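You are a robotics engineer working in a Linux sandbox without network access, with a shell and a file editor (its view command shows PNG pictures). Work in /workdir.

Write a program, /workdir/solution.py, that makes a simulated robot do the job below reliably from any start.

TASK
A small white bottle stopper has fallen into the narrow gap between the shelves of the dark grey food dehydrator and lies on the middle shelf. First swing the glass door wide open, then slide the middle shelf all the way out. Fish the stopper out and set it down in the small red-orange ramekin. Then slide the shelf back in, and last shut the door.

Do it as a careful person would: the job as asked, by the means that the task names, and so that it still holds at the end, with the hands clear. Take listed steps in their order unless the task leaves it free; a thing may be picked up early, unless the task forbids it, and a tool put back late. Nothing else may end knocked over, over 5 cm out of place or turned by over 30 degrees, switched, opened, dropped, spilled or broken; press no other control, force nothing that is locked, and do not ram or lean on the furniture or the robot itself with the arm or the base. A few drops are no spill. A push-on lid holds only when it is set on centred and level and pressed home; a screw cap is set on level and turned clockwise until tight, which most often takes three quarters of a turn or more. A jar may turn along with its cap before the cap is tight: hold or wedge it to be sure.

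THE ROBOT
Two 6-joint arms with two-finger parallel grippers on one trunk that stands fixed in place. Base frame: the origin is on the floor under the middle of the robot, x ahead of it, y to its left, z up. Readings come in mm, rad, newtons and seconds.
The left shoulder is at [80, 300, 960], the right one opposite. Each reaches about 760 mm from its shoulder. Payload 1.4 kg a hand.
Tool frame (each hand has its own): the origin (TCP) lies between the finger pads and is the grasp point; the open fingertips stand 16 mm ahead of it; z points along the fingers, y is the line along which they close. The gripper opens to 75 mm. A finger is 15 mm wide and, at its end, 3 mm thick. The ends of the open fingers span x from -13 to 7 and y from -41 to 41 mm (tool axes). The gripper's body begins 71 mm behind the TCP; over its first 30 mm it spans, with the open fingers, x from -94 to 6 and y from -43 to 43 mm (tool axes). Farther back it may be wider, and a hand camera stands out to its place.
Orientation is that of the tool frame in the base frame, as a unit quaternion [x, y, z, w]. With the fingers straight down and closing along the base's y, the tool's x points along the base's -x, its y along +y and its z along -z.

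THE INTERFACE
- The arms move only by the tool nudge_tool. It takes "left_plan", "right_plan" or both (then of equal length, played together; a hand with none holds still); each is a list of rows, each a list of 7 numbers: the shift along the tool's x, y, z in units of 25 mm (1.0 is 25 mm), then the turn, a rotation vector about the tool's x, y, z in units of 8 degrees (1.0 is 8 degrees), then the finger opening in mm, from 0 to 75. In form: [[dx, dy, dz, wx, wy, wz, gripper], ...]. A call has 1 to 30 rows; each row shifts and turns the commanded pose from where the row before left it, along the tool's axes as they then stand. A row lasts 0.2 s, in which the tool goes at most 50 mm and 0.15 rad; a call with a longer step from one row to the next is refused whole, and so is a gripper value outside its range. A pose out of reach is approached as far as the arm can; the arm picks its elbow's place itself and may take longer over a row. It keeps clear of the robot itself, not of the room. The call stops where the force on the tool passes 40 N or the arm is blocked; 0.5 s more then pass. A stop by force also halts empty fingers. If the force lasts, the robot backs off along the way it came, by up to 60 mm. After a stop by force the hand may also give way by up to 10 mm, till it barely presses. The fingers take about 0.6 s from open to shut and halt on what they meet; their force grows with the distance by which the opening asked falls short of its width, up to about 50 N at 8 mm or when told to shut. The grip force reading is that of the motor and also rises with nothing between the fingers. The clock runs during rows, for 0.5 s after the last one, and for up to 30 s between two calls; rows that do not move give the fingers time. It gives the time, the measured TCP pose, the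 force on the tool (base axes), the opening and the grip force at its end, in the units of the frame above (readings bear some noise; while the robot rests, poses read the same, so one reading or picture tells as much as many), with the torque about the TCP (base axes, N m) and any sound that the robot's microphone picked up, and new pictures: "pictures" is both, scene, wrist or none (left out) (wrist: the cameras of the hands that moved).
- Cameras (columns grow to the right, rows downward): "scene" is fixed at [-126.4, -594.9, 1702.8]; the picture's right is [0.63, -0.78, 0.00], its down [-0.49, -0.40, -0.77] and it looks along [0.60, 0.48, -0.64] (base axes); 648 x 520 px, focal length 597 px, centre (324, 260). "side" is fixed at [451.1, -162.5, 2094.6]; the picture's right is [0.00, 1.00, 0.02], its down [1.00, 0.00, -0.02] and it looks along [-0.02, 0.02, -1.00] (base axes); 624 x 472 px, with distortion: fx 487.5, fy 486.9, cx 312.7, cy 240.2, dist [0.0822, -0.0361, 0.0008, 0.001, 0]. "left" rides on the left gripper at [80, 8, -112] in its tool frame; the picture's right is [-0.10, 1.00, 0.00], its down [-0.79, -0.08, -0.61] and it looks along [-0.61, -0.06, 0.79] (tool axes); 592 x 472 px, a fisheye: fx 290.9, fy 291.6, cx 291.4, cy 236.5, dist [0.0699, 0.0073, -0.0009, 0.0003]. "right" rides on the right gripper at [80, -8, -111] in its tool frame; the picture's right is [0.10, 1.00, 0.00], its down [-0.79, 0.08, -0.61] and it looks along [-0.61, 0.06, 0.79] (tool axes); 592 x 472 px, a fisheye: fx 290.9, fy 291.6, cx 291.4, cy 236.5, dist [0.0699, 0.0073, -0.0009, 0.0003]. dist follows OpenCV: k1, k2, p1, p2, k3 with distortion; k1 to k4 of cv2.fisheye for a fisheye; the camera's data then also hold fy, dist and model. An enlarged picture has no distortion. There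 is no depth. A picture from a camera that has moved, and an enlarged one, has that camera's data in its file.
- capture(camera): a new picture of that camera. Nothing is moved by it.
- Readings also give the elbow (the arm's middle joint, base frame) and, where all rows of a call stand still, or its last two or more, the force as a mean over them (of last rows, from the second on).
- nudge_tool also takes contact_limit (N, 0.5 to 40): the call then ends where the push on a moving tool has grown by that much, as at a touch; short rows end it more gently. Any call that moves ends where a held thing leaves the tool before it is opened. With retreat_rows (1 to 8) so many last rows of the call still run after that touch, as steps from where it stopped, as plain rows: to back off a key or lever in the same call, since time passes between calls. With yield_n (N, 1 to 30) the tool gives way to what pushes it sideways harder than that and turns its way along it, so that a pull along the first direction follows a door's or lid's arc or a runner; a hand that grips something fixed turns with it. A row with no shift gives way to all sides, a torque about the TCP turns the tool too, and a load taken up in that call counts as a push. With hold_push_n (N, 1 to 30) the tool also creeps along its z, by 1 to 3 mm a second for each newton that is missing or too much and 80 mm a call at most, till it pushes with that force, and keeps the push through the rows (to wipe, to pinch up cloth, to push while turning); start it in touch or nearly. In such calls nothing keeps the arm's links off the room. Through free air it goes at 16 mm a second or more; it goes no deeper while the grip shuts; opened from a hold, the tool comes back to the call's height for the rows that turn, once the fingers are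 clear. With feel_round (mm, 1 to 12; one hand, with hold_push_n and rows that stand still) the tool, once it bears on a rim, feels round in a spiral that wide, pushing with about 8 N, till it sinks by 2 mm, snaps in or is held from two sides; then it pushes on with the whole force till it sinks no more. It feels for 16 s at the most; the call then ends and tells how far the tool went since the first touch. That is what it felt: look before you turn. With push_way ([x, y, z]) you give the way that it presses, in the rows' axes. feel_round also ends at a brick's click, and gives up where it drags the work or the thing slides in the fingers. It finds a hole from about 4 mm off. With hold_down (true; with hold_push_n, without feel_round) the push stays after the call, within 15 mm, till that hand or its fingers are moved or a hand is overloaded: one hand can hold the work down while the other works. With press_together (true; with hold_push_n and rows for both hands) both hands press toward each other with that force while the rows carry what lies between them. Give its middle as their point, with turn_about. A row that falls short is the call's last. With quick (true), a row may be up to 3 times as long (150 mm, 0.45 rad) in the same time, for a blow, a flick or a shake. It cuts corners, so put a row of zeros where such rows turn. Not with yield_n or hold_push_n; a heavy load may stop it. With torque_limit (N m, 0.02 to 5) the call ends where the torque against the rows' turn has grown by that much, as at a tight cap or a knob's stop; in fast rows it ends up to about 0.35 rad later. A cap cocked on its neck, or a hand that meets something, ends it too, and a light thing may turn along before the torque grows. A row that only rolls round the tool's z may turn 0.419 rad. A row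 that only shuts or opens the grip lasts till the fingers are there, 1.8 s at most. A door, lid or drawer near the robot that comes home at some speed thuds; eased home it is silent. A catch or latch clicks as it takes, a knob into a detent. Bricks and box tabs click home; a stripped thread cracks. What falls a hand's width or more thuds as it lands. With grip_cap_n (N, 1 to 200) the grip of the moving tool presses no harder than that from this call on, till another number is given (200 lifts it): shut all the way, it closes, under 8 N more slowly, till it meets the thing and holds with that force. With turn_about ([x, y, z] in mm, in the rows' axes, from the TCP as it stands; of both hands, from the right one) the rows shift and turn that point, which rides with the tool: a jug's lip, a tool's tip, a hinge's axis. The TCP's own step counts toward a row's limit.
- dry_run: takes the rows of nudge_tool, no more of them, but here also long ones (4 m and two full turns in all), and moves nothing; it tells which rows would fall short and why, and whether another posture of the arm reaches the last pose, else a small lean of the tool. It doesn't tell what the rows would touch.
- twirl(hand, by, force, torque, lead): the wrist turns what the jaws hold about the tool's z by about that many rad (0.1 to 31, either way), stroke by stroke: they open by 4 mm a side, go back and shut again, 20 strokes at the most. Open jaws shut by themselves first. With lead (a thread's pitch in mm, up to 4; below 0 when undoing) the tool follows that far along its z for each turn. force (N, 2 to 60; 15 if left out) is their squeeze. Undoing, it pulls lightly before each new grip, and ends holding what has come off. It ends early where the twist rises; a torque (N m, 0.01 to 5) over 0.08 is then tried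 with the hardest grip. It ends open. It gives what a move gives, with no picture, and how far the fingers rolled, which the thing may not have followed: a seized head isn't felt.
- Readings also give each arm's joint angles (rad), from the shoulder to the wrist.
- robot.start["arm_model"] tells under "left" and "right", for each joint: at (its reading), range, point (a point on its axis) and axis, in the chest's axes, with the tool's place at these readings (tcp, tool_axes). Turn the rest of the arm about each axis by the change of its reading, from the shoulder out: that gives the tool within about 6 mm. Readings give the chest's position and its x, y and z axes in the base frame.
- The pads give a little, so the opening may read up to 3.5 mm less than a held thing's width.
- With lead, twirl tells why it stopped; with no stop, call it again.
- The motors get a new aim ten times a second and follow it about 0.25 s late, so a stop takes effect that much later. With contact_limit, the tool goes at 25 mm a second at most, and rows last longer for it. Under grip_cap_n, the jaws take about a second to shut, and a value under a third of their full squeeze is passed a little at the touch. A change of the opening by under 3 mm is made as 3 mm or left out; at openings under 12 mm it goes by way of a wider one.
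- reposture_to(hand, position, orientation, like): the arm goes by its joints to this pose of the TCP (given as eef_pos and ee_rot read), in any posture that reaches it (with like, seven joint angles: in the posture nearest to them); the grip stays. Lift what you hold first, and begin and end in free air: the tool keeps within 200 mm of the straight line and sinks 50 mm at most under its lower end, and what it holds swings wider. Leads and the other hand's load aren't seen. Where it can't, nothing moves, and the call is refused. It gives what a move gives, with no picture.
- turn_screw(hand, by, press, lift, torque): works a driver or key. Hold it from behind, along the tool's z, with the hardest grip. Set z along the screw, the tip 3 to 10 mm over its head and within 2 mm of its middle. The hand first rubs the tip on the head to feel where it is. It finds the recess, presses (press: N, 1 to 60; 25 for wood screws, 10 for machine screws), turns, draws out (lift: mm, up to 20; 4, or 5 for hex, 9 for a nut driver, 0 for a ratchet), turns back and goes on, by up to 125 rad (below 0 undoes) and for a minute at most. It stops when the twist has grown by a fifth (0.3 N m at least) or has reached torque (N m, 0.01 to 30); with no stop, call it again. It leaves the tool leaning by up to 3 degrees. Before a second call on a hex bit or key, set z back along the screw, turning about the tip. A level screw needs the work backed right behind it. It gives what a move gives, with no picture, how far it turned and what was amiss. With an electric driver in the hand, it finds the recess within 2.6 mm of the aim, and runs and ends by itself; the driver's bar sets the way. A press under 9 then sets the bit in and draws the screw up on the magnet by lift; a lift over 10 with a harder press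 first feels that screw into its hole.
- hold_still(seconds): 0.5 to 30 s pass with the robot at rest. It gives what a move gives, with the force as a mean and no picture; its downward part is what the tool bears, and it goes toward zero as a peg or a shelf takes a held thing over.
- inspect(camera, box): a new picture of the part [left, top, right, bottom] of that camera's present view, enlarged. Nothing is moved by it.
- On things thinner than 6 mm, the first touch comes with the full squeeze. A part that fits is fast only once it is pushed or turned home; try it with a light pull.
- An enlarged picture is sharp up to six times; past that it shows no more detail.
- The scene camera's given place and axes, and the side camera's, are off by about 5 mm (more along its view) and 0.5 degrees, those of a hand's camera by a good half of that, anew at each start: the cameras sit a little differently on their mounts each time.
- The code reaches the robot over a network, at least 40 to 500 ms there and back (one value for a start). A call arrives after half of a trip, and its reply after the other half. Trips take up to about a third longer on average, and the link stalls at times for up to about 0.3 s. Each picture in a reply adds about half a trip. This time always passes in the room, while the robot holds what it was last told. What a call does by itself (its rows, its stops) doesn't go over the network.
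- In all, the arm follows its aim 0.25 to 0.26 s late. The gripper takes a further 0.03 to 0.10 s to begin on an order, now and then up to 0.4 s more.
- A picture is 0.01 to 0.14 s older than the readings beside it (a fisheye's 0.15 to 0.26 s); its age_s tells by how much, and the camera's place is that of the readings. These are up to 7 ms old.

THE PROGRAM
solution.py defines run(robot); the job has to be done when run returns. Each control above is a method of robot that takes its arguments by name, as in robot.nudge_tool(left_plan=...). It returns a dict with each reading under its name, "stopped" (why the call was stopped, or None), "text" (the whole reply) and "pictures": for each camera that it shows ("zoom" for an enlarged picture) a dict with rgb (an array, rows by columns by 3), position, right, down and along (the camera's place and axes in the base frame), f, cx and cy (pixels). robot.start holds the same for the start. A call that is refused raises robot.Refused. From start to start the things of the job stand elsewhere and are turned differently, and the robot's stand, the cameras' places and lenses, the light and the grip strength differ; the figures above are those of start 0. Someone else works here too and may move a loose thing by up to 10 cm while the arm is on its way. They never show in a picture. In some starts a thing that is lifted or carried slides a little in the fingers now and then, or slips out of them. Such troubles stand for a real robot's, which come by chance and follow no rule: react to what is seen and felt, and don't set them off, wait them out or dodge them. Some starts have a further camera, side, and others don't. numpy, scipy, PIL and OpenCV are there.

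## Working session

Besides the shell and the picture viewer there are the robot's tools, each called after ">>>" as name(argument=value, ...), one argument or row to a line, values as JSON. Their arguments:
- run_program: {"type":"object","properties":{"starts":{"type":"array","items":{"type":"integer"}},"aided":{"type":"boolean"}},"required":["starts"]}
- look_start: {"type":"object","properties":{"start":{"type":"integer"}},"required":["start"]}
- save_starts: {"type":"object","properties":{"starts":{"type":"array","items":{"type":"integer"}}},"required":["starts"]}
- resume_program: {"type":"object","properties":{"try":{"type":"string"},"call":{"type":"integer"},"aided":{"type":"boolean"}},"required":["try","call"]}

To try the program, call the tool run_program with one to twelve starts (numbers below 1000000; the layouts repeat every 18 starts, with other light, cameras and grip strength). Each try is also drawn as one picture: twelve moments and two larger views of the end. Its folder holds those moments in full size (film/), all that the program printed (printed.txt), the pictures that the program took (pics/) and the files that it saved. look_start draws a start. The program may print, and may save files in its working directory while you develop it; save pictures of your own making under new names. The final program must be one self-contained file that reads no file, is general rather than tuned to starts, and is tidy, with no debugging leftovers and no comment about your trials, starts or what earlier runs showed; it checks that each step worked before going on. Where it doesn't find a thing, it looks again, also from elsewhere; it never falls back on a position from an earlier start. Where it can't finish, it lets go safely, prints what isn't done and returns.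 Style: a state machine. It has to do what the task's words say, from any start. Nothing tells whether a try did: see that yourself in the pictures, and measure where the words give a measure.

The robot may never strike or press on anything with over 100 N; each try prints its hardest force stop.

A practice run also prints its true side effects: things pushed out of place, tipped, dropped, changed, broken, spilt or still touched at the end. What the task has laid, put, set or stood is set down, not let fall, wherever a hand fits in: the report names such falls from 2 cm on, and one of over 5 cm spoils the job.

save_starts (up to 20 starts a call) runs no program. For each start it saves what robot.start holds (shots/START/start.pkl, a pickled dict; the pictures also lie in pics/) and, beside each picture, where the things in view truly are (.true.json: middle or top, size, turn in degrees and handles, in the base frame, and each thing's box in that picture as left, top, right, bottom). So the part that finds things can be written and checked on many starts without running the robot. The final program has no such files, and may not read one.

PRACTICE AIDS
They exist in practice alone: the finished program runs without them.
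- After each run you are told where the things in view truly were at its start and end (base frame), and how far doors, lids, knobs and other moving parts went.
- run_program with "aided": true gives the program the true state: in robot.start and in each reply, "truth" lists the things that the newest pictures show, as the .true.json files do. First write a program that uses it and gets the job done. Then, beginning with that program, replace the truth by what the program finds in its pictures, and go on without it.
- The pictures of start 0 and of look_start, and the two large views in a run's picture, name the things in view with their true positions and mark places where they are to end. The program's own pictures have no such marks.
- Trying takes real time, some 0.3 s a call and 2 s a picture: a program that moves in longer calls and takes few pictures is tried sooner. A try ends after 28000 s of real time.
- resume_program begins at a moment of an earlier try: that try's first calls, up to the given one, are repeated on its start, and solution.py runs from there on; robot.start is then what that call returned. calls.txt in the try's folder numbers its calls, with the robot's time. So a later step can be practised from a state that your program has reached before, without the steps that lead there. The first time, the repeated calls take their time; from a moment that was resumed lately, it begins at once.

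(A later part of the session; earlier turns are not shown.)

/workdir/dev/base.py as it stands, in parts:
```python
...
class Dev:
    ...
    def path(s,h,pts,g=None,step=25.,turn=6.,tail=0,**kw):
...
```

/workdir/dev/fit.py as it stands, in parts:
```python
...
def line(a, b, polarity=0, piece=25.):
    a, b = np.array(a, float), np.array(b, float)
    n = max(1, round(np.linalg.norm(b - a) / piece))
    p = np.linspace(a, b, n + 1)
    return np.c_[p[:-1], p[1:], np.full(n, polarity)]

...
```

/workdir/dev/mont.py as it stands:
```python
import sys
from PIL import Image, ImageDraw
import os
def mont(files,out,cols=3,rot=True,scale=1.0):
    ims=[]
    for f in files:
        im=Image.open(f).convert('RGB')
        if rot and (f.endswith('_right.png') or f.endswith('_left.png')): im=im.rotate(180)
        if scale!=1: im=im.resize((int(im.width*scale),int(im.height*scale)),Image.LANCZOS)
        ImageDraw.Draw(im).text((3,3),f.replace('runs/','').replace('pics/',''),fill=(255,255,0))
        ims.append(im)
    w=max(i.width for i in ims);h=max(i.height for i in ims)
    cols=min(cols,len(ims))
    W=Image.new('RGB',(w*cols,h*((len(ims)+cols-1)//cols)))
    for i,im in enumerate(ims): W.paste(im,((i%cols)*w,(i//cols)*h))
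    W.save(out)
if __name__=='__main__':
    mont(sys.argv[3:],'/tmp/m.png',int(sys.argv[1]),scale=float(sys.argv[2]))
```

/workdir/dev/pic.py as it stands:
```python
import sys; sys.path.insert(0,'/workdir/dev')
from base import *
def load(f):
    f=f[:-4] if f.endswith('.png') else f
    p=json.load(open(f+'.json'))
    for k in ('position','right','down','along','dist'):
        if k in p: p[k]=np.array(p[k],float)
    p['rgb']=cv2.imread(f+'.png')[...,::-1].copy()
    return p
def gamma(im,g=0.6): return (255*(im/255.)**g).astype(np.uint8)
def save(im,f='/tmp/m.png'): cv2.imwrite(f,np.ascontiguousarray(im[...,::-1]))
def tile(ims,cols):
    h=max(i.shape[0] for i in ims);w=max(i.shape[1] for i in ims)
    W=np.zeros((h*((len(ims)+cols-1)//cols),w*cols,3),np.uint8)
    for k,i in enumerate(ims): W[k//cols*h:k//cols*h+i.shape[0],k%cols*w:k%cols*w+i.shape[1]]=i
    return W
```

>>> save_starts(
  starts=[56,57,58,59,60,61,62,63,64,65,66,67,68,69,70,71,72,73,74,75],
)

```text
shots/56: start.pkl, pics/000_scene.true.json, pics/000_right.true.json, pics/000_left.true.json, pics/000_side.true.json
shots/57: start.pkl, pics/000_scene.true.json, pics/000_right.true.json, pics/000_left.true.json, pics/000_side.true.json
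shots/58: start.pkl, pics/000_scene.true.json, pics/000_right.true.json, pics/000_left.true.json, pics/000_side.true.json
shots/59: start.pkl, pics/000_scene.true.json, pics/000_right.true.json, pics/000_left.true.json, pics/000_side.true.json
shots/60: start.pkl, pics/000_scene.true.json, pics/000_right.true.json, pics/000_left.true.json, pics/000_side.true.json
shots/61: start.pkl, pics/000_scene.true.json, pics/000_right.true.json, pics/000_left.true.json, pics/000_side.true.json
shots/62: start.pkl, pics/000_scene.true.json, pics/000_right.true.json, pics/000_left.true.json, pics/000_side.true.json
shots/63: start.pkl, pics/000_scene.true.json, pics/000_right.true.json, pics/000_left.true.json, pics/000_side.true.json
shots/64: start.pkl, pics/000_scene.true.json, pics/000_right.true.json, pics/000_left.true.json, pics/000_side.true.json
shots/65: start.pkl, pics/000_scene.true.json, pics/000_right.true.json, pics/000_left.true.json, pics/000_side.true.json
shots/66: start.pkl, pics/000_scene.true.json, pics/000_right.true.json, pics/000_left.true.json, pics/000_side.true.json
shots/67: start.pkl, pics/000_scene.true.json, pics/000_right.true.json, pics/000_left.true.json, pics/000_side.true.json
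shots/68: start.pkl, pics/000_scene.true.json, pics/000_right.true.json, pics/000_left.true.json, pics/000_side.true.json
shots/69: start.pkl, pics/000_scene.true.json, pics/000_right.true.json, pics/000_left.true.json, pics/000_side.true.json
shots/70: start.pkl, pics/000_scene.true.json, pics/000_right.true.json, pics/000_left.true.json, pics/000_side.true.json
shots/71: start.pkl, pics/000_scene.true.json, pics/000_right.true.json, pics/000_left.true.json, pics/000_side.true.json
shots/72: start.pkl, pics/000_scene.true.json, pics/000_right.true.json, pics/000_left.true.json, pics/000_side.true.json
shots/73: start.pkl, pics/000_scene.true.json, pics/000_right.true.json, pics/000_left.true.json, pics/000_side.true.json
shots/74: start.pkl, pics/000_scene.true.json, pics/000_right.true.json, pics/000_left.true.json, pics/000_side.true.json
shots/75: start.pkl, pics/000_scene.true.json, pics/000_right.true.json, pics/000_left.true.json, pics/000_side.true.json
```

>>> save_starts(
  starts=[76,77,78,79,80,81,82,83,84,85,86,87,88,89,90,91,92,93,94,95],
)

```text
shots/76: start.pkl, pics/000_scene.true.json, pics/000_right.true.json, pics/000_left.true.json, pics/000_side.true.json
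shots/77: start.pkl, pics/000_scene.true.json, pics/000_right.true.json, pics/000_left.true.json, pics/000_side.true.json
shots/78: start.pkl, pics/000_scene.true.json, pics/000_right.true.json, pics/000_left.true.json, pics/000_side.true.json
shots/79: start.pkl, pics/000_scene.true.json, pics/000_right.true.json, pics/000_left.true.json, pics/000_side.true.json
shots/80: start.pkl, pics/000_scene.true.json, pics/000_right.true.json, pics/000_left.true.json
shots/81: start.pkl, pics/000_scene.true.json, pics/000_right.true.json, pics/000_left.true.json, pics/000_side.true.json
shots/82: start.pkl, pics/000_scene.true.json, pics/000_right.true.json, pics/000_left.true.json, pics/000_side.true.json
shots/83: start.pkl, pics/000_scene.true.json, pics/000_right.true.json, pics/000_left.true.json, pics/000_side.true.json
shots/84: start.pkl, pics/000_scene.true.json, pics/000_right.true.json, pics/000_left.true.json, pics/000_side.true.json
shots/85: start.pkl, pics/000_scene.true.json, pics/000_right.true.json, pics/000_left.true.json, pics/000_side.true.json
shots/86: start.pkl, pics/000_scene.true.json, pics/000_right.true.json, pics/000_left.true.json, pics/000_side.true.json
shots/87: start.pkl, pics/000_scene.true.json, pics/000_right.true.json, pics/000_left.true.json, pics/000_side.true.json
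shots/88: start.pkl, pics/000_scene.true.json, pics/000_right.true.json, pics/000_left.true.json, pics/000_side.true.json
shots/89: start.pkl, pics/000_scene.true.json, pics/000_right.true.json, pics/000_left.true.json, pics/000_side.true.json
shots/90: start.pkl, pics/000_scene.true.json, pics/000_right.true.json, pics/000_left.true.json, pics/000_side.true.json
shots/91: start.pkl, pics/000_scene.true.json, pics/000_right.true.json, pics/000_left.true.json, pics/000_side.true.json
shots/92: start.pkl, pics/000_scene.true.json, pics/000_right.true.json, pics/000_left.true.json, pics/000_side.true.json
shots/93: start.pkl, pics/000_scene.true.json, pics/000_right.true.json, pics/000_left.true.json, pics/000_side.true.json
shots/94: start.pkl, pics/000_scene.true.json, pics/000_right.true.json, pics/000_left.true.json, pics/000_side.true.json
shots/95: start.pkl, pics/000_scene.true.json, pics/000_right.true.json, pics/000_left.true.json, pics/000_side.true.json
```

```bash
cd /workdir; cat > dev/shots.py <<'E'
import json,pickle,glob,numpy as np
def start(s): return pickle.load(open(f'/workdir/shots/{s}/start.pkl','rb'))
def truth(s):
    T={}
    for f in glob.glob(f'/workdir/shots/{s}/pics/*.true.json'):
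        for t in json.load(open(f))['things']: T.setdefault(t['name'],t)
    return T
def allstarts(): return sorted(int(d.split('/')[-1]) for d in glob.glob('/workdir/shots/*'))
E
python3 - <<'E'
import sys; sys.path.insert(0,'dev')
from shots import *
np.set_printoptions(precision=0,suppress=True)
for s in allstarts():
    st=start(s);T=truth(s);P=st['pictures'];p=P['scene']
    pv=T['dehydrator door']['pivot']
    odd=not(p['position'][1]<-400 and 'side' in P) or abs(st['left_eef_pos'][1]-300)>10 or abs(st['right_eef_pos'][1]+300)>10 or p.get('model') or abs(st['right_ee_rot'][1])<.995
    if odd: print(s,s%18,pv[:2],T.get('ramekin',{}).get('centre'),p['position'],round(p['f']),p.get('model'),p['rgb'].shape[:2],'side',P['side']['position'] if 'side' in P else None,np.array(st['left_eef_pos']),np.array(st['right_eef_pos']),st['left_ee_rot'],st['right_ee_rot'])
print({tuple(truth(s)['dehydrator door']['pivot']) for s in allstarts()})
print({(start(s)['pictures']['right']['f'],start(s)['pictures']['right']['rgb'].shape,start(s)['pictures']['right'].get('model')) for s in allstarts()[:12]})
E
```

```text
17 17 [537.0, -22.0] [743.0, -518.0, 935.0] [-300. -562. 2186.] 714 None (520, 648) side [ 367.  -70. 2120.] [298. 246. 884.] [ 293. -379.  885.] [0.0, 1.0, 0.004, -0.001] [-0.005, 1.0, -0.004, 0.003]
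18 0 [587.0, 128.0] [761.0, -391.0, 935.0] [-261.  827. 1772.] 714 None (520, 648) side [ 422.   23. 2092.] [306. 300. 886.] [ 307. -302.  885.] [0.004, 1.0, 0.004, 0.001] [0.001, 1.0, -0.003, 0.004]
28 10 [587.0, 128.0] [791.0, -356.0, 935.0] [ 445.   99. 2078.] 646 None (520, 648) side None [302. 299. 888.] [ 307. -298.  885.] [0.004, 1.0, 0.001, -0.006] [-0.004, 1.0, 0.003, 0.003]
33 15 [587.0, 128.0] [739.0, -407.0, 935.0] [-117.  850. 1874.] 714 None (520, 648) side [ 419. -319. 2062.] [306. 303. 885.] [ 306. -299.  884.] [0.0, 1.0, 0.004, 0.003] [-0.003, 1.0, 0.0, 0.001]
35 17 [537.0, -22.0] [743.0, -518.0, 935.0] [ -82. -552. 1920.] 599 None (520, 648) side [ 362.  -67. 2172.] [293. 376. 885.] [ 294. -377.  884.] [0.004, 1.0, -0.001, 0.003] [-0.004, 1.0, 0.002, 0.004]
44 8 [587.0, 128.0] [785.0, -376.0, 935.0] [ 426.   25. 2094.] 590 None (520, 648) side None [307. 298. 885.] [ 308. -303.  885.] [0.005, 1.0, -0.004, 0.003] [0.0, 1.0, -0.003, 0.004]
53 17 [537.0, -22.0] [743.0, -518.0, 935.0] [-106. -740. 1762.] 577 None (520, 648) side [ 371. -331. 2149.] [292. 378. 885.] [ 293. -379.  884.] [0.004, 1.0, 0.004, 0.0] [-0.005, 1.0, -0.004, 0.003]
55 1 [587.0, 128.0] [785.0, -424.0, 935.0] [  94.  490. 1828.] 493 None (520, 648) side [ 101.  -76. 2035.] [308. 299. 886.] [ 306. -303.  885.] [0.005, 1.0, 0.001, 0.005] [0.0, 1.0, -0.003, 0.003]
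71 17 [537.0, -22.0] [743.0, -518.0, 935.0] [ -37. -800. 1755.] 559 None (520, 648) side [ 230.  118. 2132.] [293. 376. 885.] [ 294. -376.  884.] [0.004, 1.0, -0.001, 0.003] [-0.004, 1.0, 0.002, 0.004]
80 8 [587.0, 128.0] [785.0, -376.0, 935.0] [ 418.  211. 2059.] 659 None (520, 648) side None [307. 301. 885.] [ 308. -300.  884.] [0.0, 1.0, -0.001, 0.003] [-0.002, 1.0, 0.004, 0.004]
89 17 [537.0, -22.0] [743.0, -518.0, 935.0] [-125. -470. 1933.] 600 None (520, 648) side [ 364.   24. 2166.] [293. 376. 885.] [ 294. -376.  884.] [0.004, 1.0, -0.001, 0.003] [-0.004, 1.0, 0.002, 0.004]
{(537.0, -22.0, 914.0), (687.0, 128.0, 914.0), (637.0, 78.0, 914.0), (637.0, 128.0, 914.0), (587.0, 128.0, 914.0)}
{(290.9, (472, 592, 3), 'fisheye')}
```

```bash
cd /workdir; python3 dev/mont.py 3 1 shots/{18,28,33,44,55,53}/pics/000_scene.png
```

```text
(no output)
```

View /tmp/m.png

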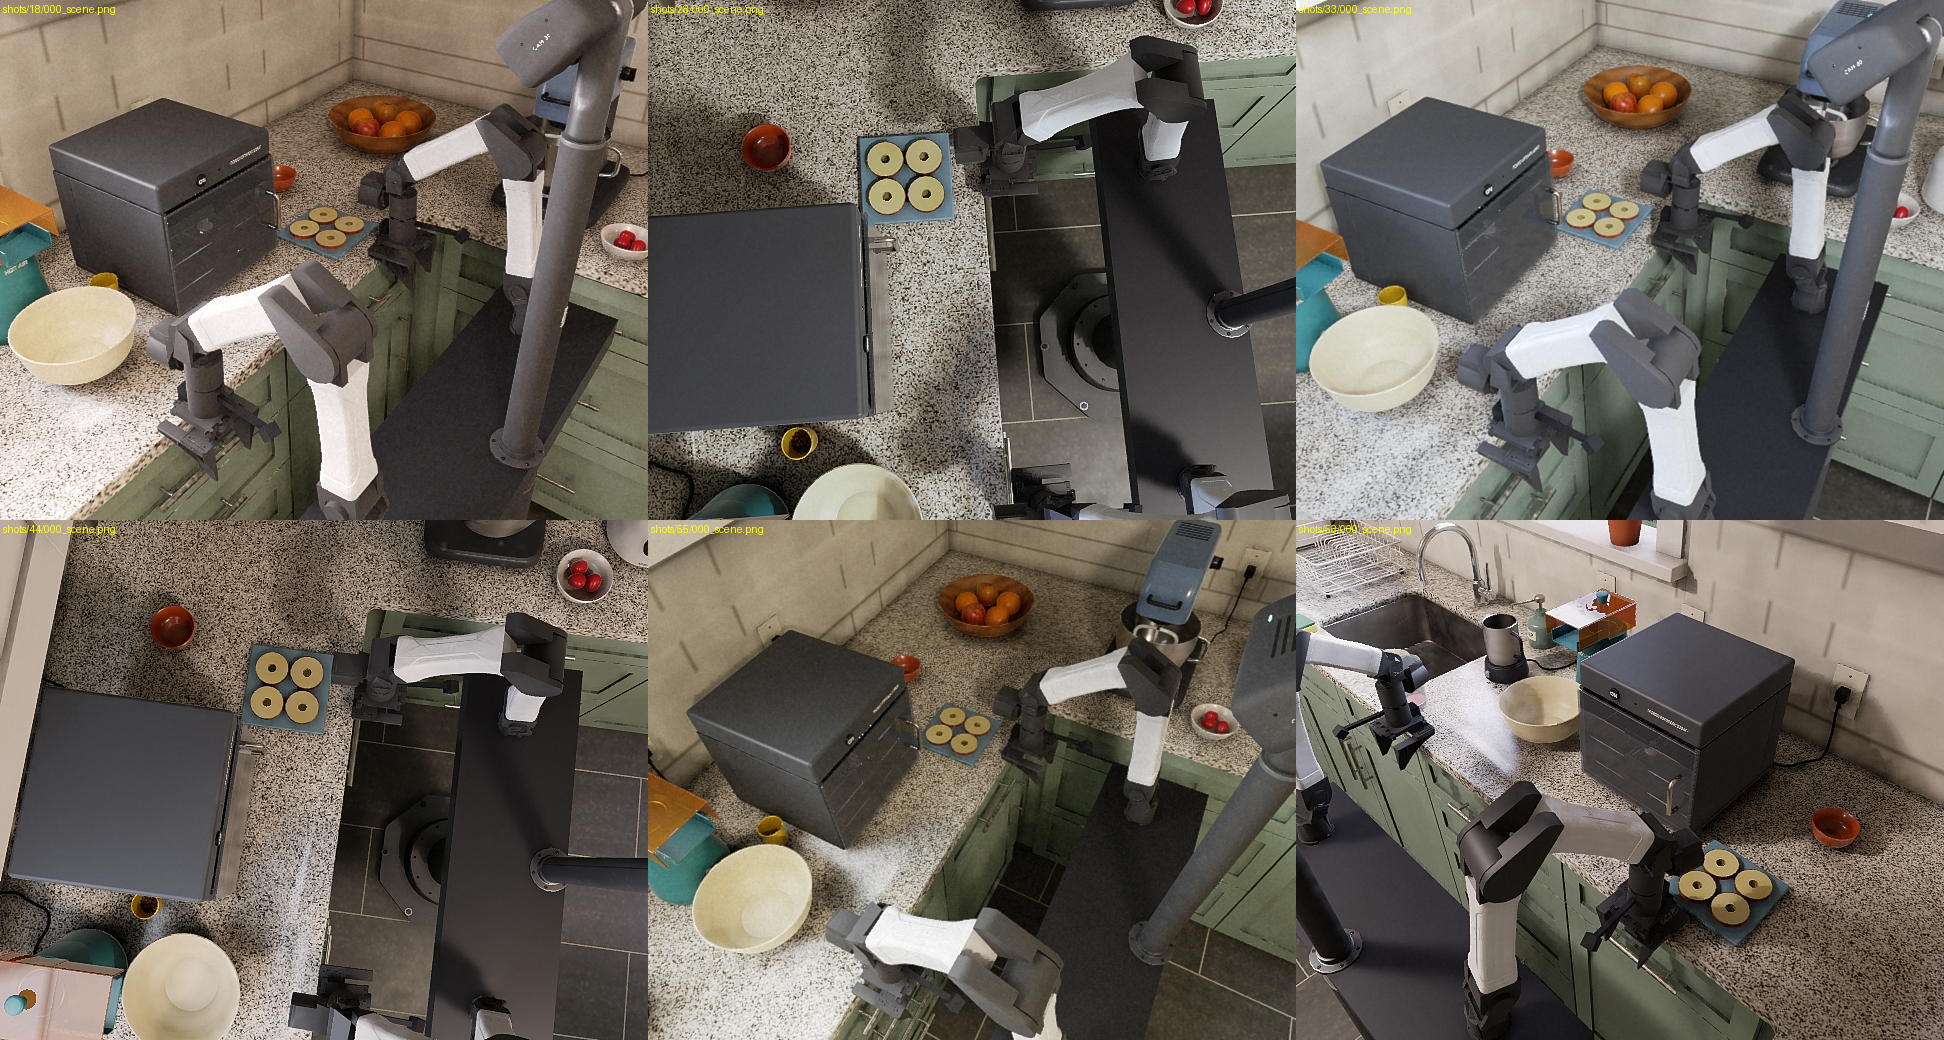

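```bash
cd /workdir; cat > dev/p1_vision.py <<'E'
import itertools
from dataclasses import dataclass

import cv2
import numpy as np
from scipy.ndimage import gaussian_filter1d
from scipy.spatial import cKDTree
from scipy.spatial.transform import Rotation

UP = np.array([0.0, 0.0, 1.0])

# ------------------------------------------------------------------ geometry


def vec(*numbers):
    return np.array(numbers, float)


def unit(v):
    return v / np.linalg.norm(v)


def turn(degrees):
    """The rotation matrix of a rotation vector in degrees."""
    return Rotation.from_rotvec(degrees, degrees=True).as_matrix()


def yawed(degrees):
    return turn(UP * degrees)


def tool_axes(heading, pitch, roll=0.0):
    """The tool pointing `heading` degrees left of ahead and `pitch` degrees below level."""
    return yawed(heading) @ turn(vec(0, 90 + pitch, 0)) @ yawed(roll)


# ------------------------------------------------------------------ cameras


def project(pic, points):
    """The pixels at which a picture shows points of the base frame."""
    d = np.asarray(points, float) - pic["position"]
    x, y, z = d @ pic["right"], d @ pic["down"], d @ pic["along"]
    if pic.get("model") == "fisheye":
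        r = np.maximum(np.hypot(x, y), 1e-9)
        angle = np.arctan2(r, z)
        scale = angle * np.polyval([*pic["dist"][::-1], 1], np.minimum(angle, 1.6) ** 2) / r
        u, v = x * scale, y * scale
    else:
        u, v = x / np.maximum(z, 1), y / np.maximum(z, 1)
        if pic.get("model"):
            k1, k2, p1, p2, k3 = pic["dist"]
            r2 = np.minimum(u * u + v * v, 1.5)
            scale = 1 + r2 * (k1 + r2 * (k2 + r2 * k3))
            u, v = (u * scale + 2 * p1 * u * v + p2 * (r2 + 2 * u * u),
                    v * scale + 2 * p2 * u * v + p1 * (r2 + 2 * v * v))
    return np.stack([pic["f"] * u + pic["cx"], pic.get("fy", pic["f"]) * v + pic["cy"]], -1)


def sight_line(pic, pixel):
    """The direction in the base frame in which a pixel looks."""
    point = ((np.array(pixel, float) - [pic["cx"], pic["cy"]])
             / [pic["f"], pic.get("fy", pic["f"])]).reshape(1, 1, 2)
    if pic.get("model") == "fisheye":
        point = cv2.fisheye.undistortPoints(point, np.eye(3), np.array(pic["dist"]))
    elif pic.get("model"):
        point = cv2.undistortPoints(point, np.eye(3), np.array(pic["dist"]))
    u, v = point.ravel()
    return unit(u * pic["right"] + v * pic["down"] + pic["along"])


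def sample(image, pixels):
    """An image's values at an array of pixels; NaN outside of it."""
    flat = np.clip(pixels.reshape(len(pixels), -1, 2), -9, 9999).astype(np.float32)
    values = cv2.remap(image, flat[..., 0], flat[..., 1], cv2.INTER_LINEAR,
                       borderMode=cv2.BORDER_CONSTANT, borderValue=np.nan)
    return values.reshape(pixels.shape[:-1])


def brightness(pic):
    return np.log(pic["rgb"].astype(np.float32).mean(2) + 8)


# ------------------------------------------------------------------ fitting edge models
# An edge model is an array of short pieces. Each piece has three points: its two ends and
# a point on its brighter side, which is the first end again where either side may be.


def edge(a, b, bright=(0, 0, 0), piece=25.0):
    a, b = np.array(a, float), np.array(b, float)
    points = np.linspace(a, b, max(1, round(np.linalg.norm(b - a) / piece)) + 1)
    return np.stack([points[:-1], points[1:], points[:-1] + bright], 1)


def rod_edges(a, b, radius, eye, bright=1):
    """The two flanks of a round rod as seen from `eye`."""
    side = unit(np.cross(b - a, a - eye))
    return [edge(a + s * radius, b + s * radius, -s * bright) for s in (side, -side)]


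def box_edges(low, high, radius, eye, dark=1):
    """The outline of a box with rounded edges as seen from `eye`."""
    inner = np.array([low, high], float) + [[radius], [-radius]]
    pieces = []
    for axis in range(3):
        others = [k for k in range(3) if k != axis]
        for ends in itertools.product((0, 1), repeat=2):
            a, b = inner.copy()
            a[others] = b[others] = inner[ends, others]
            side = unit(np.cross(b - a, a - eye))
            for s in (side, -side):
                if (s[others] * (2 * np.array(ends) - 1) >= 0).all():
                    pieces.append(edge(a + s * radius, b + s * radius, s * dark))
    return np.concatenate(pieces)


@dataclass
class Fit:
    x: np.ndarray        # the fitted parameters
    sigma: np.ndarray    # how well the picture fixes each of them
    support: np.ndarray  # for each piece, from 0 to 1: how clearly an edge lies under it
    seen: np.ndarray     # for each piece: whether it is in view

    @property
    def quality(self):
        return self.support.sum() / max(self.seen.sum(), 8)


def edges_across(image, ends, normal, polarity, offsets, faint):
    """For each piece, where along its normal an image has edges, and how clear they are."""
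    step = offsets[1] - offsets[0]
    along = ends[:, None, 0] + (ends[:, 1] - ends[:, 0])[:, None] * np.linspace(.05, .95, 10)[:, None]
    strips = sample(image, along[:, :, None] + normal[:, None, None] * offsets[:, None])
    slope = gaussian_filter1d(strips, 1 / step, axis=2, order=1, truncate=2.5) * 2.5 / step
    mean = slope.mean(1)
    seen = np.isfinite(mean) & (np.linalg.norm(ends[:, 1] - ends[:, 0], axis=1) > 2.5)[:, None]
    mean = np.where(seen, np.where(polarity[:, None] == 0, abs(mean), mean * polarity[:, None]), 0)
    peak = np.zeros_like(seen)
    peak[:, 1:-1] = ((mean[:, 1:-1] > np.maximum(mean[:, :-2], 0)) & (mean[:, 1:-1] >= mean[:, 2:])
                     & seen[:, :-2] & seen[:, 2:])
    clarity = peak * mean ** 2 / (np.nan_to_num(slope ** 2).mean(1) + faint ** 2)
    best = np.argsort(-clarity, 1)[:, :max(4, int(offsets[-1] / 3))]
    return offsets[best], np.take_along_axis(clarity, best, 1), seen


def align_once(views, x, home, spread, search, faint):
    """One round of `align`: the model is taken as linear around x and searched by `search`."""
    strips, slopes = [], []
    for pic, image, model in views:
        pixels = project(pic, model(x))
        run = pixels[:, 1] - pixels[:, 0]
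        normal = np.c_[run[:, 1], -run[:, 0]] / (np.linalg.norm(run, axis=1)[:, None] + 1e-9)
        polarity = np.sign(np.round(((pixels[:, 2] - pixels[:, 0]) * normal).sum(1), 4))
        strips.append((image, pixels[:, :2], normal, polarity))
        moved = [(project(pic, model(x + d / 100)) - pixels)[:, :2].mean(1) for d in np.diag(spread)]
        slopes.append(100 * (np.array(moved) * normal).sum(2).T)
    jacobian = np.concatenate(slopes)
    reach = np.clip(2.5 * search * np.percentile(np.linalg.norm(jacobian, axis=1), 80), 6, 90)
    offsets = np.arange(-reach - 3, reach + 3, 0.25)
    place, clarity, seen = map(np.concatenate,
                               zip(*[edges_across(*s, offsets, faint) for s in strips]))
    piece, home = np.arange(len(jacobian)), (home - x) / spread

    def cells(guesses):
        index = np.rint((guesses @ jacobian.T - offsets[0]) * 4)
        return np.clip(index, 0, len(offsets) - 1).astype(int)

    def best_first(guesses):
        merit = pull[piece, cells(guesses)].sum(1) - 0.25 * ((guesses - home) ** 2).sum(1)
        return guesses[np.argsort(-merit)]

    guesses = np.random.default_rng(0).normal(size=(1000 * len(x), len(x))) * 1.2 * search
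    guesses[0] = 0
    for keep, width in zip((300, 300, 150, 80, 40), np.geomspace(max(reach / 10, 1.5), 1, 5)):
        pulls = clarity[:, None] * np.exp(-0.5 * ((offsets[:, None] - place[:, None]) / width) ** 2)
        pull, nearest = pulls.max(2), np.take_along_axis(place, pulls.argmax(2), 1)
        guesses = best_first(guesses)[:keep]
        for _ in range(3):
            cell = cells(guesses)
            weight = pull[piece, cell] / width ** 2
            stiffness = (weight[:, None] * jacobian.T) @ jacobian + 0.5 * np.eye(len(x))
            load = (weight * nearest[piece, cell]) @ jacobian + 0.5 * home
            guesses = np.linalg.solve(stiffness, load[..., None])[..., 0]
    best = best_first(guesses)[0]
    support = pull[piece, cells(best)]
    stiffness = (support * jacobian.T) @ jacobian + 0.5 * np.eye(len(x))
    return Fit(x + best * spread, np.sqrt(np.diag(np.linalg.inv(stiffness))) * spread,
               support, seen[piece, cells(best)])


def align(make_views, home, spread, start=None, searches=(1, 0.3, 0.05), faint=0.03):
    """Find the parameters, within about `spread` of `home`, at which models lie on edges.

    make_views(x) lists (picture, image, model) with the edges that show at about x;
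    model(x) gives their pieces in the base frame.
    """
    home, spread = np.array(home, float), np.array(spread, float)
    x = home if start is None else start
    for search in searches:
        fit = align_once(make_views(x), x, home, spread, search, faint)
        x = fit.x
    return fit


E
cat > dev/p2_dryer.py <<'E'
# ------------------------------------------------------------------ the dehydrator
# Its frame has the origin on the counter under the door's hinge, x into the cabinet, y to
# the left and z up. Sizes are in mm.

COUNTER_HEIGHT = 914.0                       # a standard kitchen counter; measured anew below
CABINET = vec(5, -298, 8), vec(305, 2, 285)
HEAD_FOOT = 230.0                            # the head with the controls begins here
DOOR = vec(-2.5, -296, 10), vec(2.5, 0, 230)
DOOR_OPEN = 110.0                            # degrees
HANDLE = vec(-31, -268, 120)                 # the middle of the door's bar
TAB = vec(11, -148, 118)                     # the middle of the middle shelf's pull tab
TAB_HALF = vec(4, 30, 10)
SHELF_TOP = 112.0
SHELF_PITCH = 60.0
SHELF_TRAVEL = 180.0


@dataclass
class Frame:
    origin: np.ndarray
    yaw: float

    @property
    def axes(self):
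        return yawed(self.yaw)

    def to_base(self, points):
        return points @ self.axes.T + self.origin

    def from_base(self, points):
        return (points - self.origin) @ self.axes


def swung(points, angle):
    """Where points of the shut door lie when it stands open by `angle` degrees."""
    return points @ yawed(angle)


def cabinet_edges(eye):
    low, high = CABINET
    head = box_edges([*low[:2], HEAD_FOOT], high, 6, eye)
    walls = box_edges(low, [*high[:2], HEAD_FOOT], 2, eye)
    pieces = [head[head[:, :2, 2].max(1) > HEAD_FOOT + 7],
              walls[walls[:, :2, 2].min(1) < HEAD_FOOT - 3]]
    if eye[0] < -abs(eye[2] - HEAD_FOOT) / 2:
        a, b = vec(11, -280, HEAD_FOOT + 6), vec(11, -16, HEAD_FOOT + 6)
        pieces.append(min(rod_edges(a, b, 6, eye), key=lambda e: e[0, 0, 2]))
        pieces += [edge([5, y, 25], [5, y, 225], [0, out, 0]) for y, out in ((-8, 1), (-288, -1))]
    return np.concatenate(pieces)


def shelf_edges(eye, level=0, out=0.0):
    """The tab and the front wire of a shelf (level -1, 0 or 1) that is slid out by `out`."""
    tab = TAB + [-out, 0, level * SHELF_PITCH]
    pieces = [box_edges(tab - TAB_HALF, tab + TAB_HALF, 1, eye, dark=0)]
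    for side in (-1, 1):
        pieces += rod_edges(tab + [5, 36 * side, -8], tab + [5, 128 * side, -8], 2, eye)
    return np.concatenate(pieces)


def door_edges(eye, angle):
    """The outline of the glass and of its bar, as points of the shut door."""
    eye = swung(eye, -angle)
    glass = box_edges(*DOOR, 0.5, eye)
    bar = rod_edges(HANDLE - 30 * UP, HANDLE + 30 * UP, 5, eye, bright=int(angle < 20))
    return np.concatenate([glass[glass[:, :2, 1].min(1) < -10], *bar])


def dryer_edges(eye, door=None, shelf=None):
    """All edges that show from `eye`; a part whose place is None is left out."""
    pieces = [cabinet_edges(eye)]
    if door is not None:
        pieces.append(swung(door_edges(eye, door), door))
    if eye[0] < 0 and eye[2] < 2 * HEAD_FOOT:
        pieces += [shelf_edges(eye, level) for level in (-1, 1)]
        if shelf is not None:
            pieces.append(shelf_edges(eye, 0, shelf))
    return np.concatenate(pieces)


def dryer_guesses(pics):
    """Places ahead of the robot where a box of the cabinet's size would be dark and plain."""
    grid = np.array(list(itertools.product(range(380, 840, 20), range(-260, 400, 20))), float)
    box = np.stack(np.meshgrid(*np.linspace(*CABINET, 7).T), -1).reshape(-1, 3)
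    skin = box[((box == CABINET[0]) | (box == CABINET[1])).any(1)]
    origins = np.c_[grid, np.full(len(grid), COUNTER_HEIGHT)]
    merit = np.zeros(len(grid))
    for pic in pics:
        light = brightness(pic)
        smooth = cv2.GaussianBlur(light, (0, 0), 2)
        grain = cv2.GaussianBlur(abs(light - smooth), (0, 0), 3)
        red, _, blue = np.log(cv2.GaussianBlur(pic["rgb"], (0, 0), 2).astype(np.float32) + 20).T
        tint = abs(red - blue - np.percentile(red - blue, 15)).T
        plain = np.exp(-(grain / 0.1) ** 2 - (tint / 0.15) ** 2) * (smooth < np.percentile(smooth, 80))
        values = sample(plain.astype(np.float32), project(pic, origins[:, None] + skin))
        merit += np.nan_to_num(values, nan=0.4).mean(1)
    guesses = []
    for origin in origins[np.argsort(-merit)]:
        if all(np.linalg.norm(origin - other) > 45 for other in guesses):
            guesses.append(origin)
        if len(guesses) == 4:
            return guesses


def fit_dryer(pics, guess, spread, door=None):
    """The dehydrator's frame near a guess, from pictures of the fixed cameras."""
    images = [brightness(pic) for pic in pics]

    def frame(x):
        return Frame(x[:3], x[3])

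    def views(x):
        for k, (pic, image) in enumerate(zip(pics, images)):
            pieces = dryer_edges(frame(x).from_base(pic["position"]), door)
            yield pic, image, lambda x, p=pieces, k=k: frame(x).to_base(p) + x[4 + 3 * k:7 + 3 * k]

    mounts = len(pics) * 3
    fit = align(views, [*guess.origin, guess.yaw, *np.zeros(mounts)], [*spread, *np.full(mounts, 7)],
                searches=(1, 0.5, 0.2, 0.05))
    return frame(fit.x), fit


def find_dryer(pics):
    fits = [fit_dryer(pics, Frame(origin, 0.0), (25, 25, 8, 5), door=0)
            for origin in dryer_guesses(pics)]
    return max(fits, key=lambda found: found[1].support.sum())


E
cat > dev/dbg.py <<'E'
import sys,glob,json,pickle,time; sys.path.insert(0,'/workdir/dev')
exec(''.join(open(f).read() for f in sorted(glob.glob('/workdir/dev/p[0-9]_*.py'))))
from pic import load,gamma,save,tile
from shots import start,truth,allstarts
np.set_printoptions(precision=1,suppress=True,linewidth=200)
def draw(pic, segs, f=None, g=0.7, k=1, off=0, im=None):
    if im is None:
        im = (255 * (pic['rgb'] / 255.) ** g).astype(np.uint8)
        if k != 1: im = cv2.resize(im, None, fx=k, fy=k, interpolation=cv2.INTER_CUBIC)
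    uv = (project(pic, segs[:,:2]) + .5) * k - .5
    for i, (a, b) in enumerate(uv):
        if not np.isfinite([a, b]).all() or abs(np.array([a, b])).max() > 5000: continue
        col = (0, 255, 255) if f is None else ((0, 255, 0) if f.support[i+off] > .35 else (255, 0, 0) if f.seen[i+off] else (0, 0, 255))
        a, b = a + (b - a) * .25, a + (b - a) * .75
        cv2.line(im, tuple(np.rint(a * 16).astype(int)), tuple(np.rint(b * 16).astype(int)), col, 1, cv2.LINE_AA, 4)
    return im
def label(im,t):
    im=np.ascontiguousarray(im); cv2.putText(im,str(t),(4,14),0,.5,(255,255,0),1); return im
E
cat > /tmp/a.py <<'E'
exec(open('/workdir/dev/dbg.py').read())
E=[]
for s in allstarts():
    st=start(s);pv=np.array(truth(s)['dehydrator door']['pivot'])
    P=st['pictures']; out=[]
    for cams in (['scene'],[c for c in('scene','side') if c in P]):
        t=time.time()
        pics=[P[c] for c in cams]
        g=dryer_guesses(pics)
        F,f=find_dryer(pics)
        out+=[g[0][:2]-pv[:2],F.origin-pv,round(F.yaw,1),round(f.quality,2),'|']
        E.append([*(F.origin-pv),F.yaw,f.quality])
    if max(abs(np.array(E[-2:])[:,:3]).ravel())>14 or min(E[-1][4],E[-2][4])<.35: print(s,*out,round(time.time()-t,1))
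E=np.array(E); np.set_printoptions(precision=2)
for e in(E[::2],E[1::2]): print(e.mean(0),e.std(0),e.min(0),e.max(0))
E
time python3 /tmp/a.py
```

```text
2 [33. 32.] [13.3 10.3 -0.3] -0.0 0.49 | [53. -8.] [ 19.  -14.1   2.9] 0.1 0.48 | 1.5
3 [63. 62.] [22.6 25.3 -6. ] -0.6 0.46 | [163.   2.] [20.7 10.5 -8. ] -0.6 0.44 | 1.3
4 [ 63. 102.] [14.1 26.2 -8.1] -1.2 0.4 | [ 63. -38.] [ 25.9   1.6 -20.5] -0.5 0.46 | 1.5
5 [23. 32.] [26.2  4.7 -7.9] -0.6 0.42 | [ 83. -28.] [ 8.3 -4.  -0.3] -0.3 0.43 | 1.5
7 [33. 52.] [15.3 14.4 -2.1] -0.5 0.46 | [ 53. -28.] [26.4 -2.1 -3.8] -0.3 0.47 | 1.8
8 [33. 12.] [11.8  4.7 -3.9] -0.8 0.45 | [ 53. -28.] [ 19.9 -24.9  -2.1] -0.1 0.44 | 1.5
9 [33. 52.] [ 8.5  1.9 -0.3] -0.1 0.46 | [73. -8.] [24.1 -1.7 -7.4] 0.1 0.48 | 1.5
11 [33. 12.] [0.7 7.5 1.9] 0.1 0.48 | [53. 32.] [17.8 10.5  3.4] 0.0 0.46 | 1.6
13 [23. 52.] [ 6.9  4.7 -6.5] -0.4 0.42 | [63. 32.] [22.9 -0.8 -3.8] -0.3 0.43 | 1.4
14 [13. 52.] [-6.6 13.8 -5.3] -0.2 0.46 | [ 53. -28.] [ 17.5   5.4 -13. ] -0.2 0.47 | 1.5
15 [-7. 12.] [11.9  4.7 -2. ] -0.4 0.46 | [33. -8.] [ 27.6   2.5 -15.5] 0.2 0.5 | 1.5
16 [13. 32.] [ 9.7 10.  -3.6] -0.5 0.48 | [73. 72.] [ 10.4  17.9 -11.4] -0.3 0.42 | 1.5
17 [23. 42.] [21.3  9.7 -5.6] -0.4 0.44 | [ 23. -18.] [11.2 -7.1 -8. ] -0.0 0.46 | 1.4
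20 [13. 32.] [ 8.9 13.  -0.9] -0.5 0.48 | [53. -8.] [24.1  3.4 -2.2] -0.4 0.45 | 1.7
22 [23. 22.] [ 3.7 13.5 -0.9] -0.4 0.46 | [ 43. -18.] [24.9  1.8 -2.8] -0.3 0.45 | 1.6
23 [ 3. 32.] [-0.9  4.1 -2.9] -0.2 0.49 | [ 43. -28.] [  5.7 -14.5   6.7] -0.3 0.48 | 1.8
25 [-27.  12.] [23.8  9.  -9.9] -0.8 0.47 | [53. 12.] [ 5.2  7.5 -8.1] -0.3 0.42 | 1.4
28 [ 53. -28.] [ 38.8 -10.3  -9. ] 0.6 0.56 | [ 53. -28.] [ 38.8 -10.3  -9. ] 0.6 0.56 | 0.7
29 [13. 32.] [16.2  6.5 -6. ] -0.3 0.51 | [93. 32.] [ 23.7   3.7 -15.7] -0.3 0.51 | 1.4
30 [-7. 12.] [ 19.9  17.5 -14.1] -1.5 0.46 | [53. 52.] [ 16.4  21.9 -20.3] -0.2 0.44 | 1.5
32 [13. 12.] [20.4 11.6 -5.7] -0.9 0.44 | [13. -8.] [ 7.1 -3.  -6.5] -0.2 0.44 | 1.4
35 [223. 102.] [12.2 11.3  0.9] 0.2 0.45 | [ 63. -18.] [30.9  4.8 -7.9] -0.0 0.45 | 1.3
36 [33. 52.] [ 16.1  21.6 -10. ] -0.3 0.46 | [ 13. -28.] [ 7.9  3.5 -5.1] -0.2 0.55 | 1.3
38 [13. 12.] [ 4.9  0.5 -7.6] -0.7 0.44 | [ 53. -28.] [ 18.2 -20.3  -2.7] -0.3 0.43 | 1.5
39 [23. 22.] [17.   0.5 -4.4] -0.4 0.47 | [ 23. -18.] [15.3  2.  -6. ] -0.5 0.48 | 1.4
40 [43. 22.] [25.6 86.8  4.5] -0.9 0.35 | [183.   2.] [ 8.8  5.  -4.3] -0.2 0.44 | 1.5
44 [ 73. -28.] [ 23.  -18.  -12.3] -0.4 0.49 | [ 73. -28.] [ 23.  -18.  -12.3] -0.4 0.49 | 0.7
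45 [13. 32.] [ 5.7 -2.  -7.9] 0.0 0.45 | [73. 12.] [ 15.4   2.9 -12.4] 0.0 0.46 | 1.7
46 [13. 12.] [ 6.5 -0.4 -6.5] -0.2 0.47 | [ 73. -28.] [27.5 -0.4 -5.6] -0.2 0.49 | 1.8
48 [13. 32.] [ 16.2   0.5 -14.1] -1.2 0.4 | [ 53. -48.] [ 2.7 -2.9 -9. ] -0.2 0.41 | 1.7
49 [23. 52.] [ 1.  23.1  4.3] 0.1 0.48 | [43. -8.] [12.8  5.6 -6. ] 0.0 0.5 | 1.8
50 [13. 32.] [ 9.7 11.8 -7. ] -0.1 0.5 | [53. -8.] [  5.6   2.7 -14.4] -0.1 0.5 | 2.0
53 [23. 42.] [ 22.5  12.7 -11.5] -1.0 0.47 | [43. 22.] [ 17.6  12.4 -23. ] -0.7 0.48 | 1.6
54 [-7. 12.] [ 3.   2.7 -7.4] -0.3 0.49 | [73. 72.] [ 10.5  17.5 -16.8] -0.2 0.46 | 1.6
57 [183. 102.] [ 3.6 10.3 -4.7] -0.6 0.45 | [ 63. -18.] [ 28.6   7.5 -15.3] -0.7 0.45 | 1.8
58 [3. 2.] [ 21.1   9.6 -12. ] -0.5 0.42 | [ 63. -18.] [ 32.9  -0.2 -15.1] -0.3 0.46 | 2.0
59 [43. 12.] [ 38.3  25.  -10.6] -0.9 0.45 | [43. -8.] [12.8  2.1 -3.7] -0.3 0.44 | 2.0
60 [-27.  12.] [ 11.9  10.7 -11.5] -0.6 0.43 | [33. 12.] [ 16.   10.5 -14.3] -0.8 0.45 | 1.6
61 [13. 32.] [ 8.7 -0.9 -1.1] -0.5 0.5 | [53. -8.] [21.7 -5.9 -9.7] -0.4 0.52 | 1.8
62 [13. 52.] [ 0.5 16.8 -1.2] -0.4 0.48 | [73. -8.] [ 7.5  6.2 -6.6] -0.2 0.46 | 1.6
63 [-7. 12.] [12.6 -0.8  1.4] -0.6 0.47 | [53. 52.] [20.8 19.7  0.1] -0.2 0.45 | 1.7
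64 [33. 52.] [ 6.  14.8  0.1] 0.3 0.48 | [53. -8.] [18.  -6.9 -1.9] 0.1 0.47 | 1.8
65 [-7. 12.] [ 4.7 17.7 -9.6] 0.3 0.5 | [73. -8.] [ 4.4  4.4 -8.7] 0.1 0.48 | 1.6
66 [-27.  12.] [ 10.8  17.4 -11.3] -0.4 0.45 | [33. 12.] [ 12.9   6.2 -14.6] -0.1 0.49 | 1.7
67 [-17.  12.] [3.6 4.9 1. ] -0.3 0.43 | [63. -8.] [23.3  1.2 -2.5] -0.1 0.43 | 1.7
68 [53. 72.] [12.1 13.9  2.2] -0.4 0.43 | [53. 52.] [24.7 18.8  7.2] -0.3 0.43 | 1.7
69 [53. 52.] [3.6 0.9 3.3] -0.4 0.48 | [53. 32.] [ 15.1   3.1 -14.5] -0.2 0.49 | 1.8
71 [ 3. 22.] [-1.1 17.9 -4.4] -0.1 0.43 | [  3. -18.] [ 2.   4.7 -2.7] -0.0 0.45 | 1.6
72 [13. 12.] [ 6.4  5.7 -4.6] -0.3 0.44 | [53. 32.] [  2.7   4.9 -14. ] -0.1 0.5 | 1.5
74 [13. 32.] [ 3.1 15.7 -2. ] -0.1 0.48 | [73. 32.] [ 28.9  12.9 -10.8] -0.1 0.46 | 1.6
75 [23.  2.] [19.5  5.1 -7.9] -0.3 0.48 | [43.  2.] [ 12.6   2.6 -12.1] -0.2 0.47 | 1.3
76 [23.  2.] [22.2  0.7 -7.2] -1.3 0.49 | [ 63. -18.] [ 30.3 -12.1 -11.2] 0.0 0.48 | 1.4
77 [ 3. 32.] [ 3.5 15.5 -0.1] 0.3 0.46 | [23. -8.] [3.4 5.3 1.5] 0.3 0.45 | 1.5
80 [ 53. -28.] [ 35.3 -24.2  13.5] 0.6 0.48 | [ 53. -28.] [ 35.3 -24.2  13.5] 0.6 0.48 | 0.7
81 [73. 52.] [11.8 -7.4 -3.2] -1.0 0.45 | [ 73. -28.] [ 29.  -14.5   3.8] -0.5 0.44 | 1.6
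82 [13. 32.] [16.  16.  -7.6] -0.6 0.48 | [53. 12.] [ 13.5   7.2 -14.3] -0.5 0.45 | 1.3
83 [-27.  12.] [ 20.1  15.2 -17.8] -0.7 0.44 | [73. 12.] [ 1.5 -0.8 -9. ] -0.3 0.46 | 1.3
84 [13. 52.] [ 2.2 12.2 -7.2] -0.0 0.46 | [73. 72.] [13.7 29.6 -8.4] 0.0 0.44 | 1.4
85 [43. 32.] [ 0.1 -0.8  1.9] 0.2 0.48 | [ 43. -28.] [  1.  -11.6 -16.1] 0.1 0.49 | 1.6
86 [-7. -8.] [  7.7 -13.5  -8. ] -0.5 0.47 | [53. 52.] [25.2 -8.2 -2.5] -0.4 0.44 | 1.5
87 [-7. 32.] [-7.5  7.7 -3.3] 0.2 0.46 | [33. 72.] [ 2.6 32.7  1.8] 0.2 0.44 | 1.3
89 [223.  82.] [ 1.   1.  -1.8] 0.5 0.45 | [ 63. -18.] [  6.2 -11.8 -18.4] 0.2 0.47 | 1.4
91 [13. 52.] [ 8.   7.2 -1.1] -0.1 0.44 | [73. 52.] [  6.7  18.9 -13.2] -0.1 0.43 | 1.4
92 [53. 52.] [ -6.3   8.4 -17.5] 1.0 0.39 | [53. -8.] [ 40.7 -29.3  -3.6] -0.1 0.37 | 1.4
94 [63. 62.] [ 6.7 19.1 -5.6] -0.6 0.44 | [ 63. -18.] [  9.4   3.1 -13.3] -0.4 0.42 | 1.8
95 [43. 32.] [23.6 16.9  1.9] -0.8 0.48 | [63. -8.] [29.2 -8.9 10.3] -0.4 0.49 | 2.1
[ 9.77  7.42 -4.58 -0.3   0.46] [ 9.   11.96  4.97  0.43  0.03] [ -7.53 -24.22 -17.78  -1.48   0.35] [38.79 86.75 13.47  0.96  0.6 ]
[13.95  1.34 -6.85 -0.18  0.47] [ 9.61 10.18  6.68  0.26  0.03] [ -0.27 -29.29 -22.98  -0.78   0.37] [40.72 32.72 13.47  0.59  0.56]
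real	3m28.278s
user	6m35.256s
sys	0m10.842s
```

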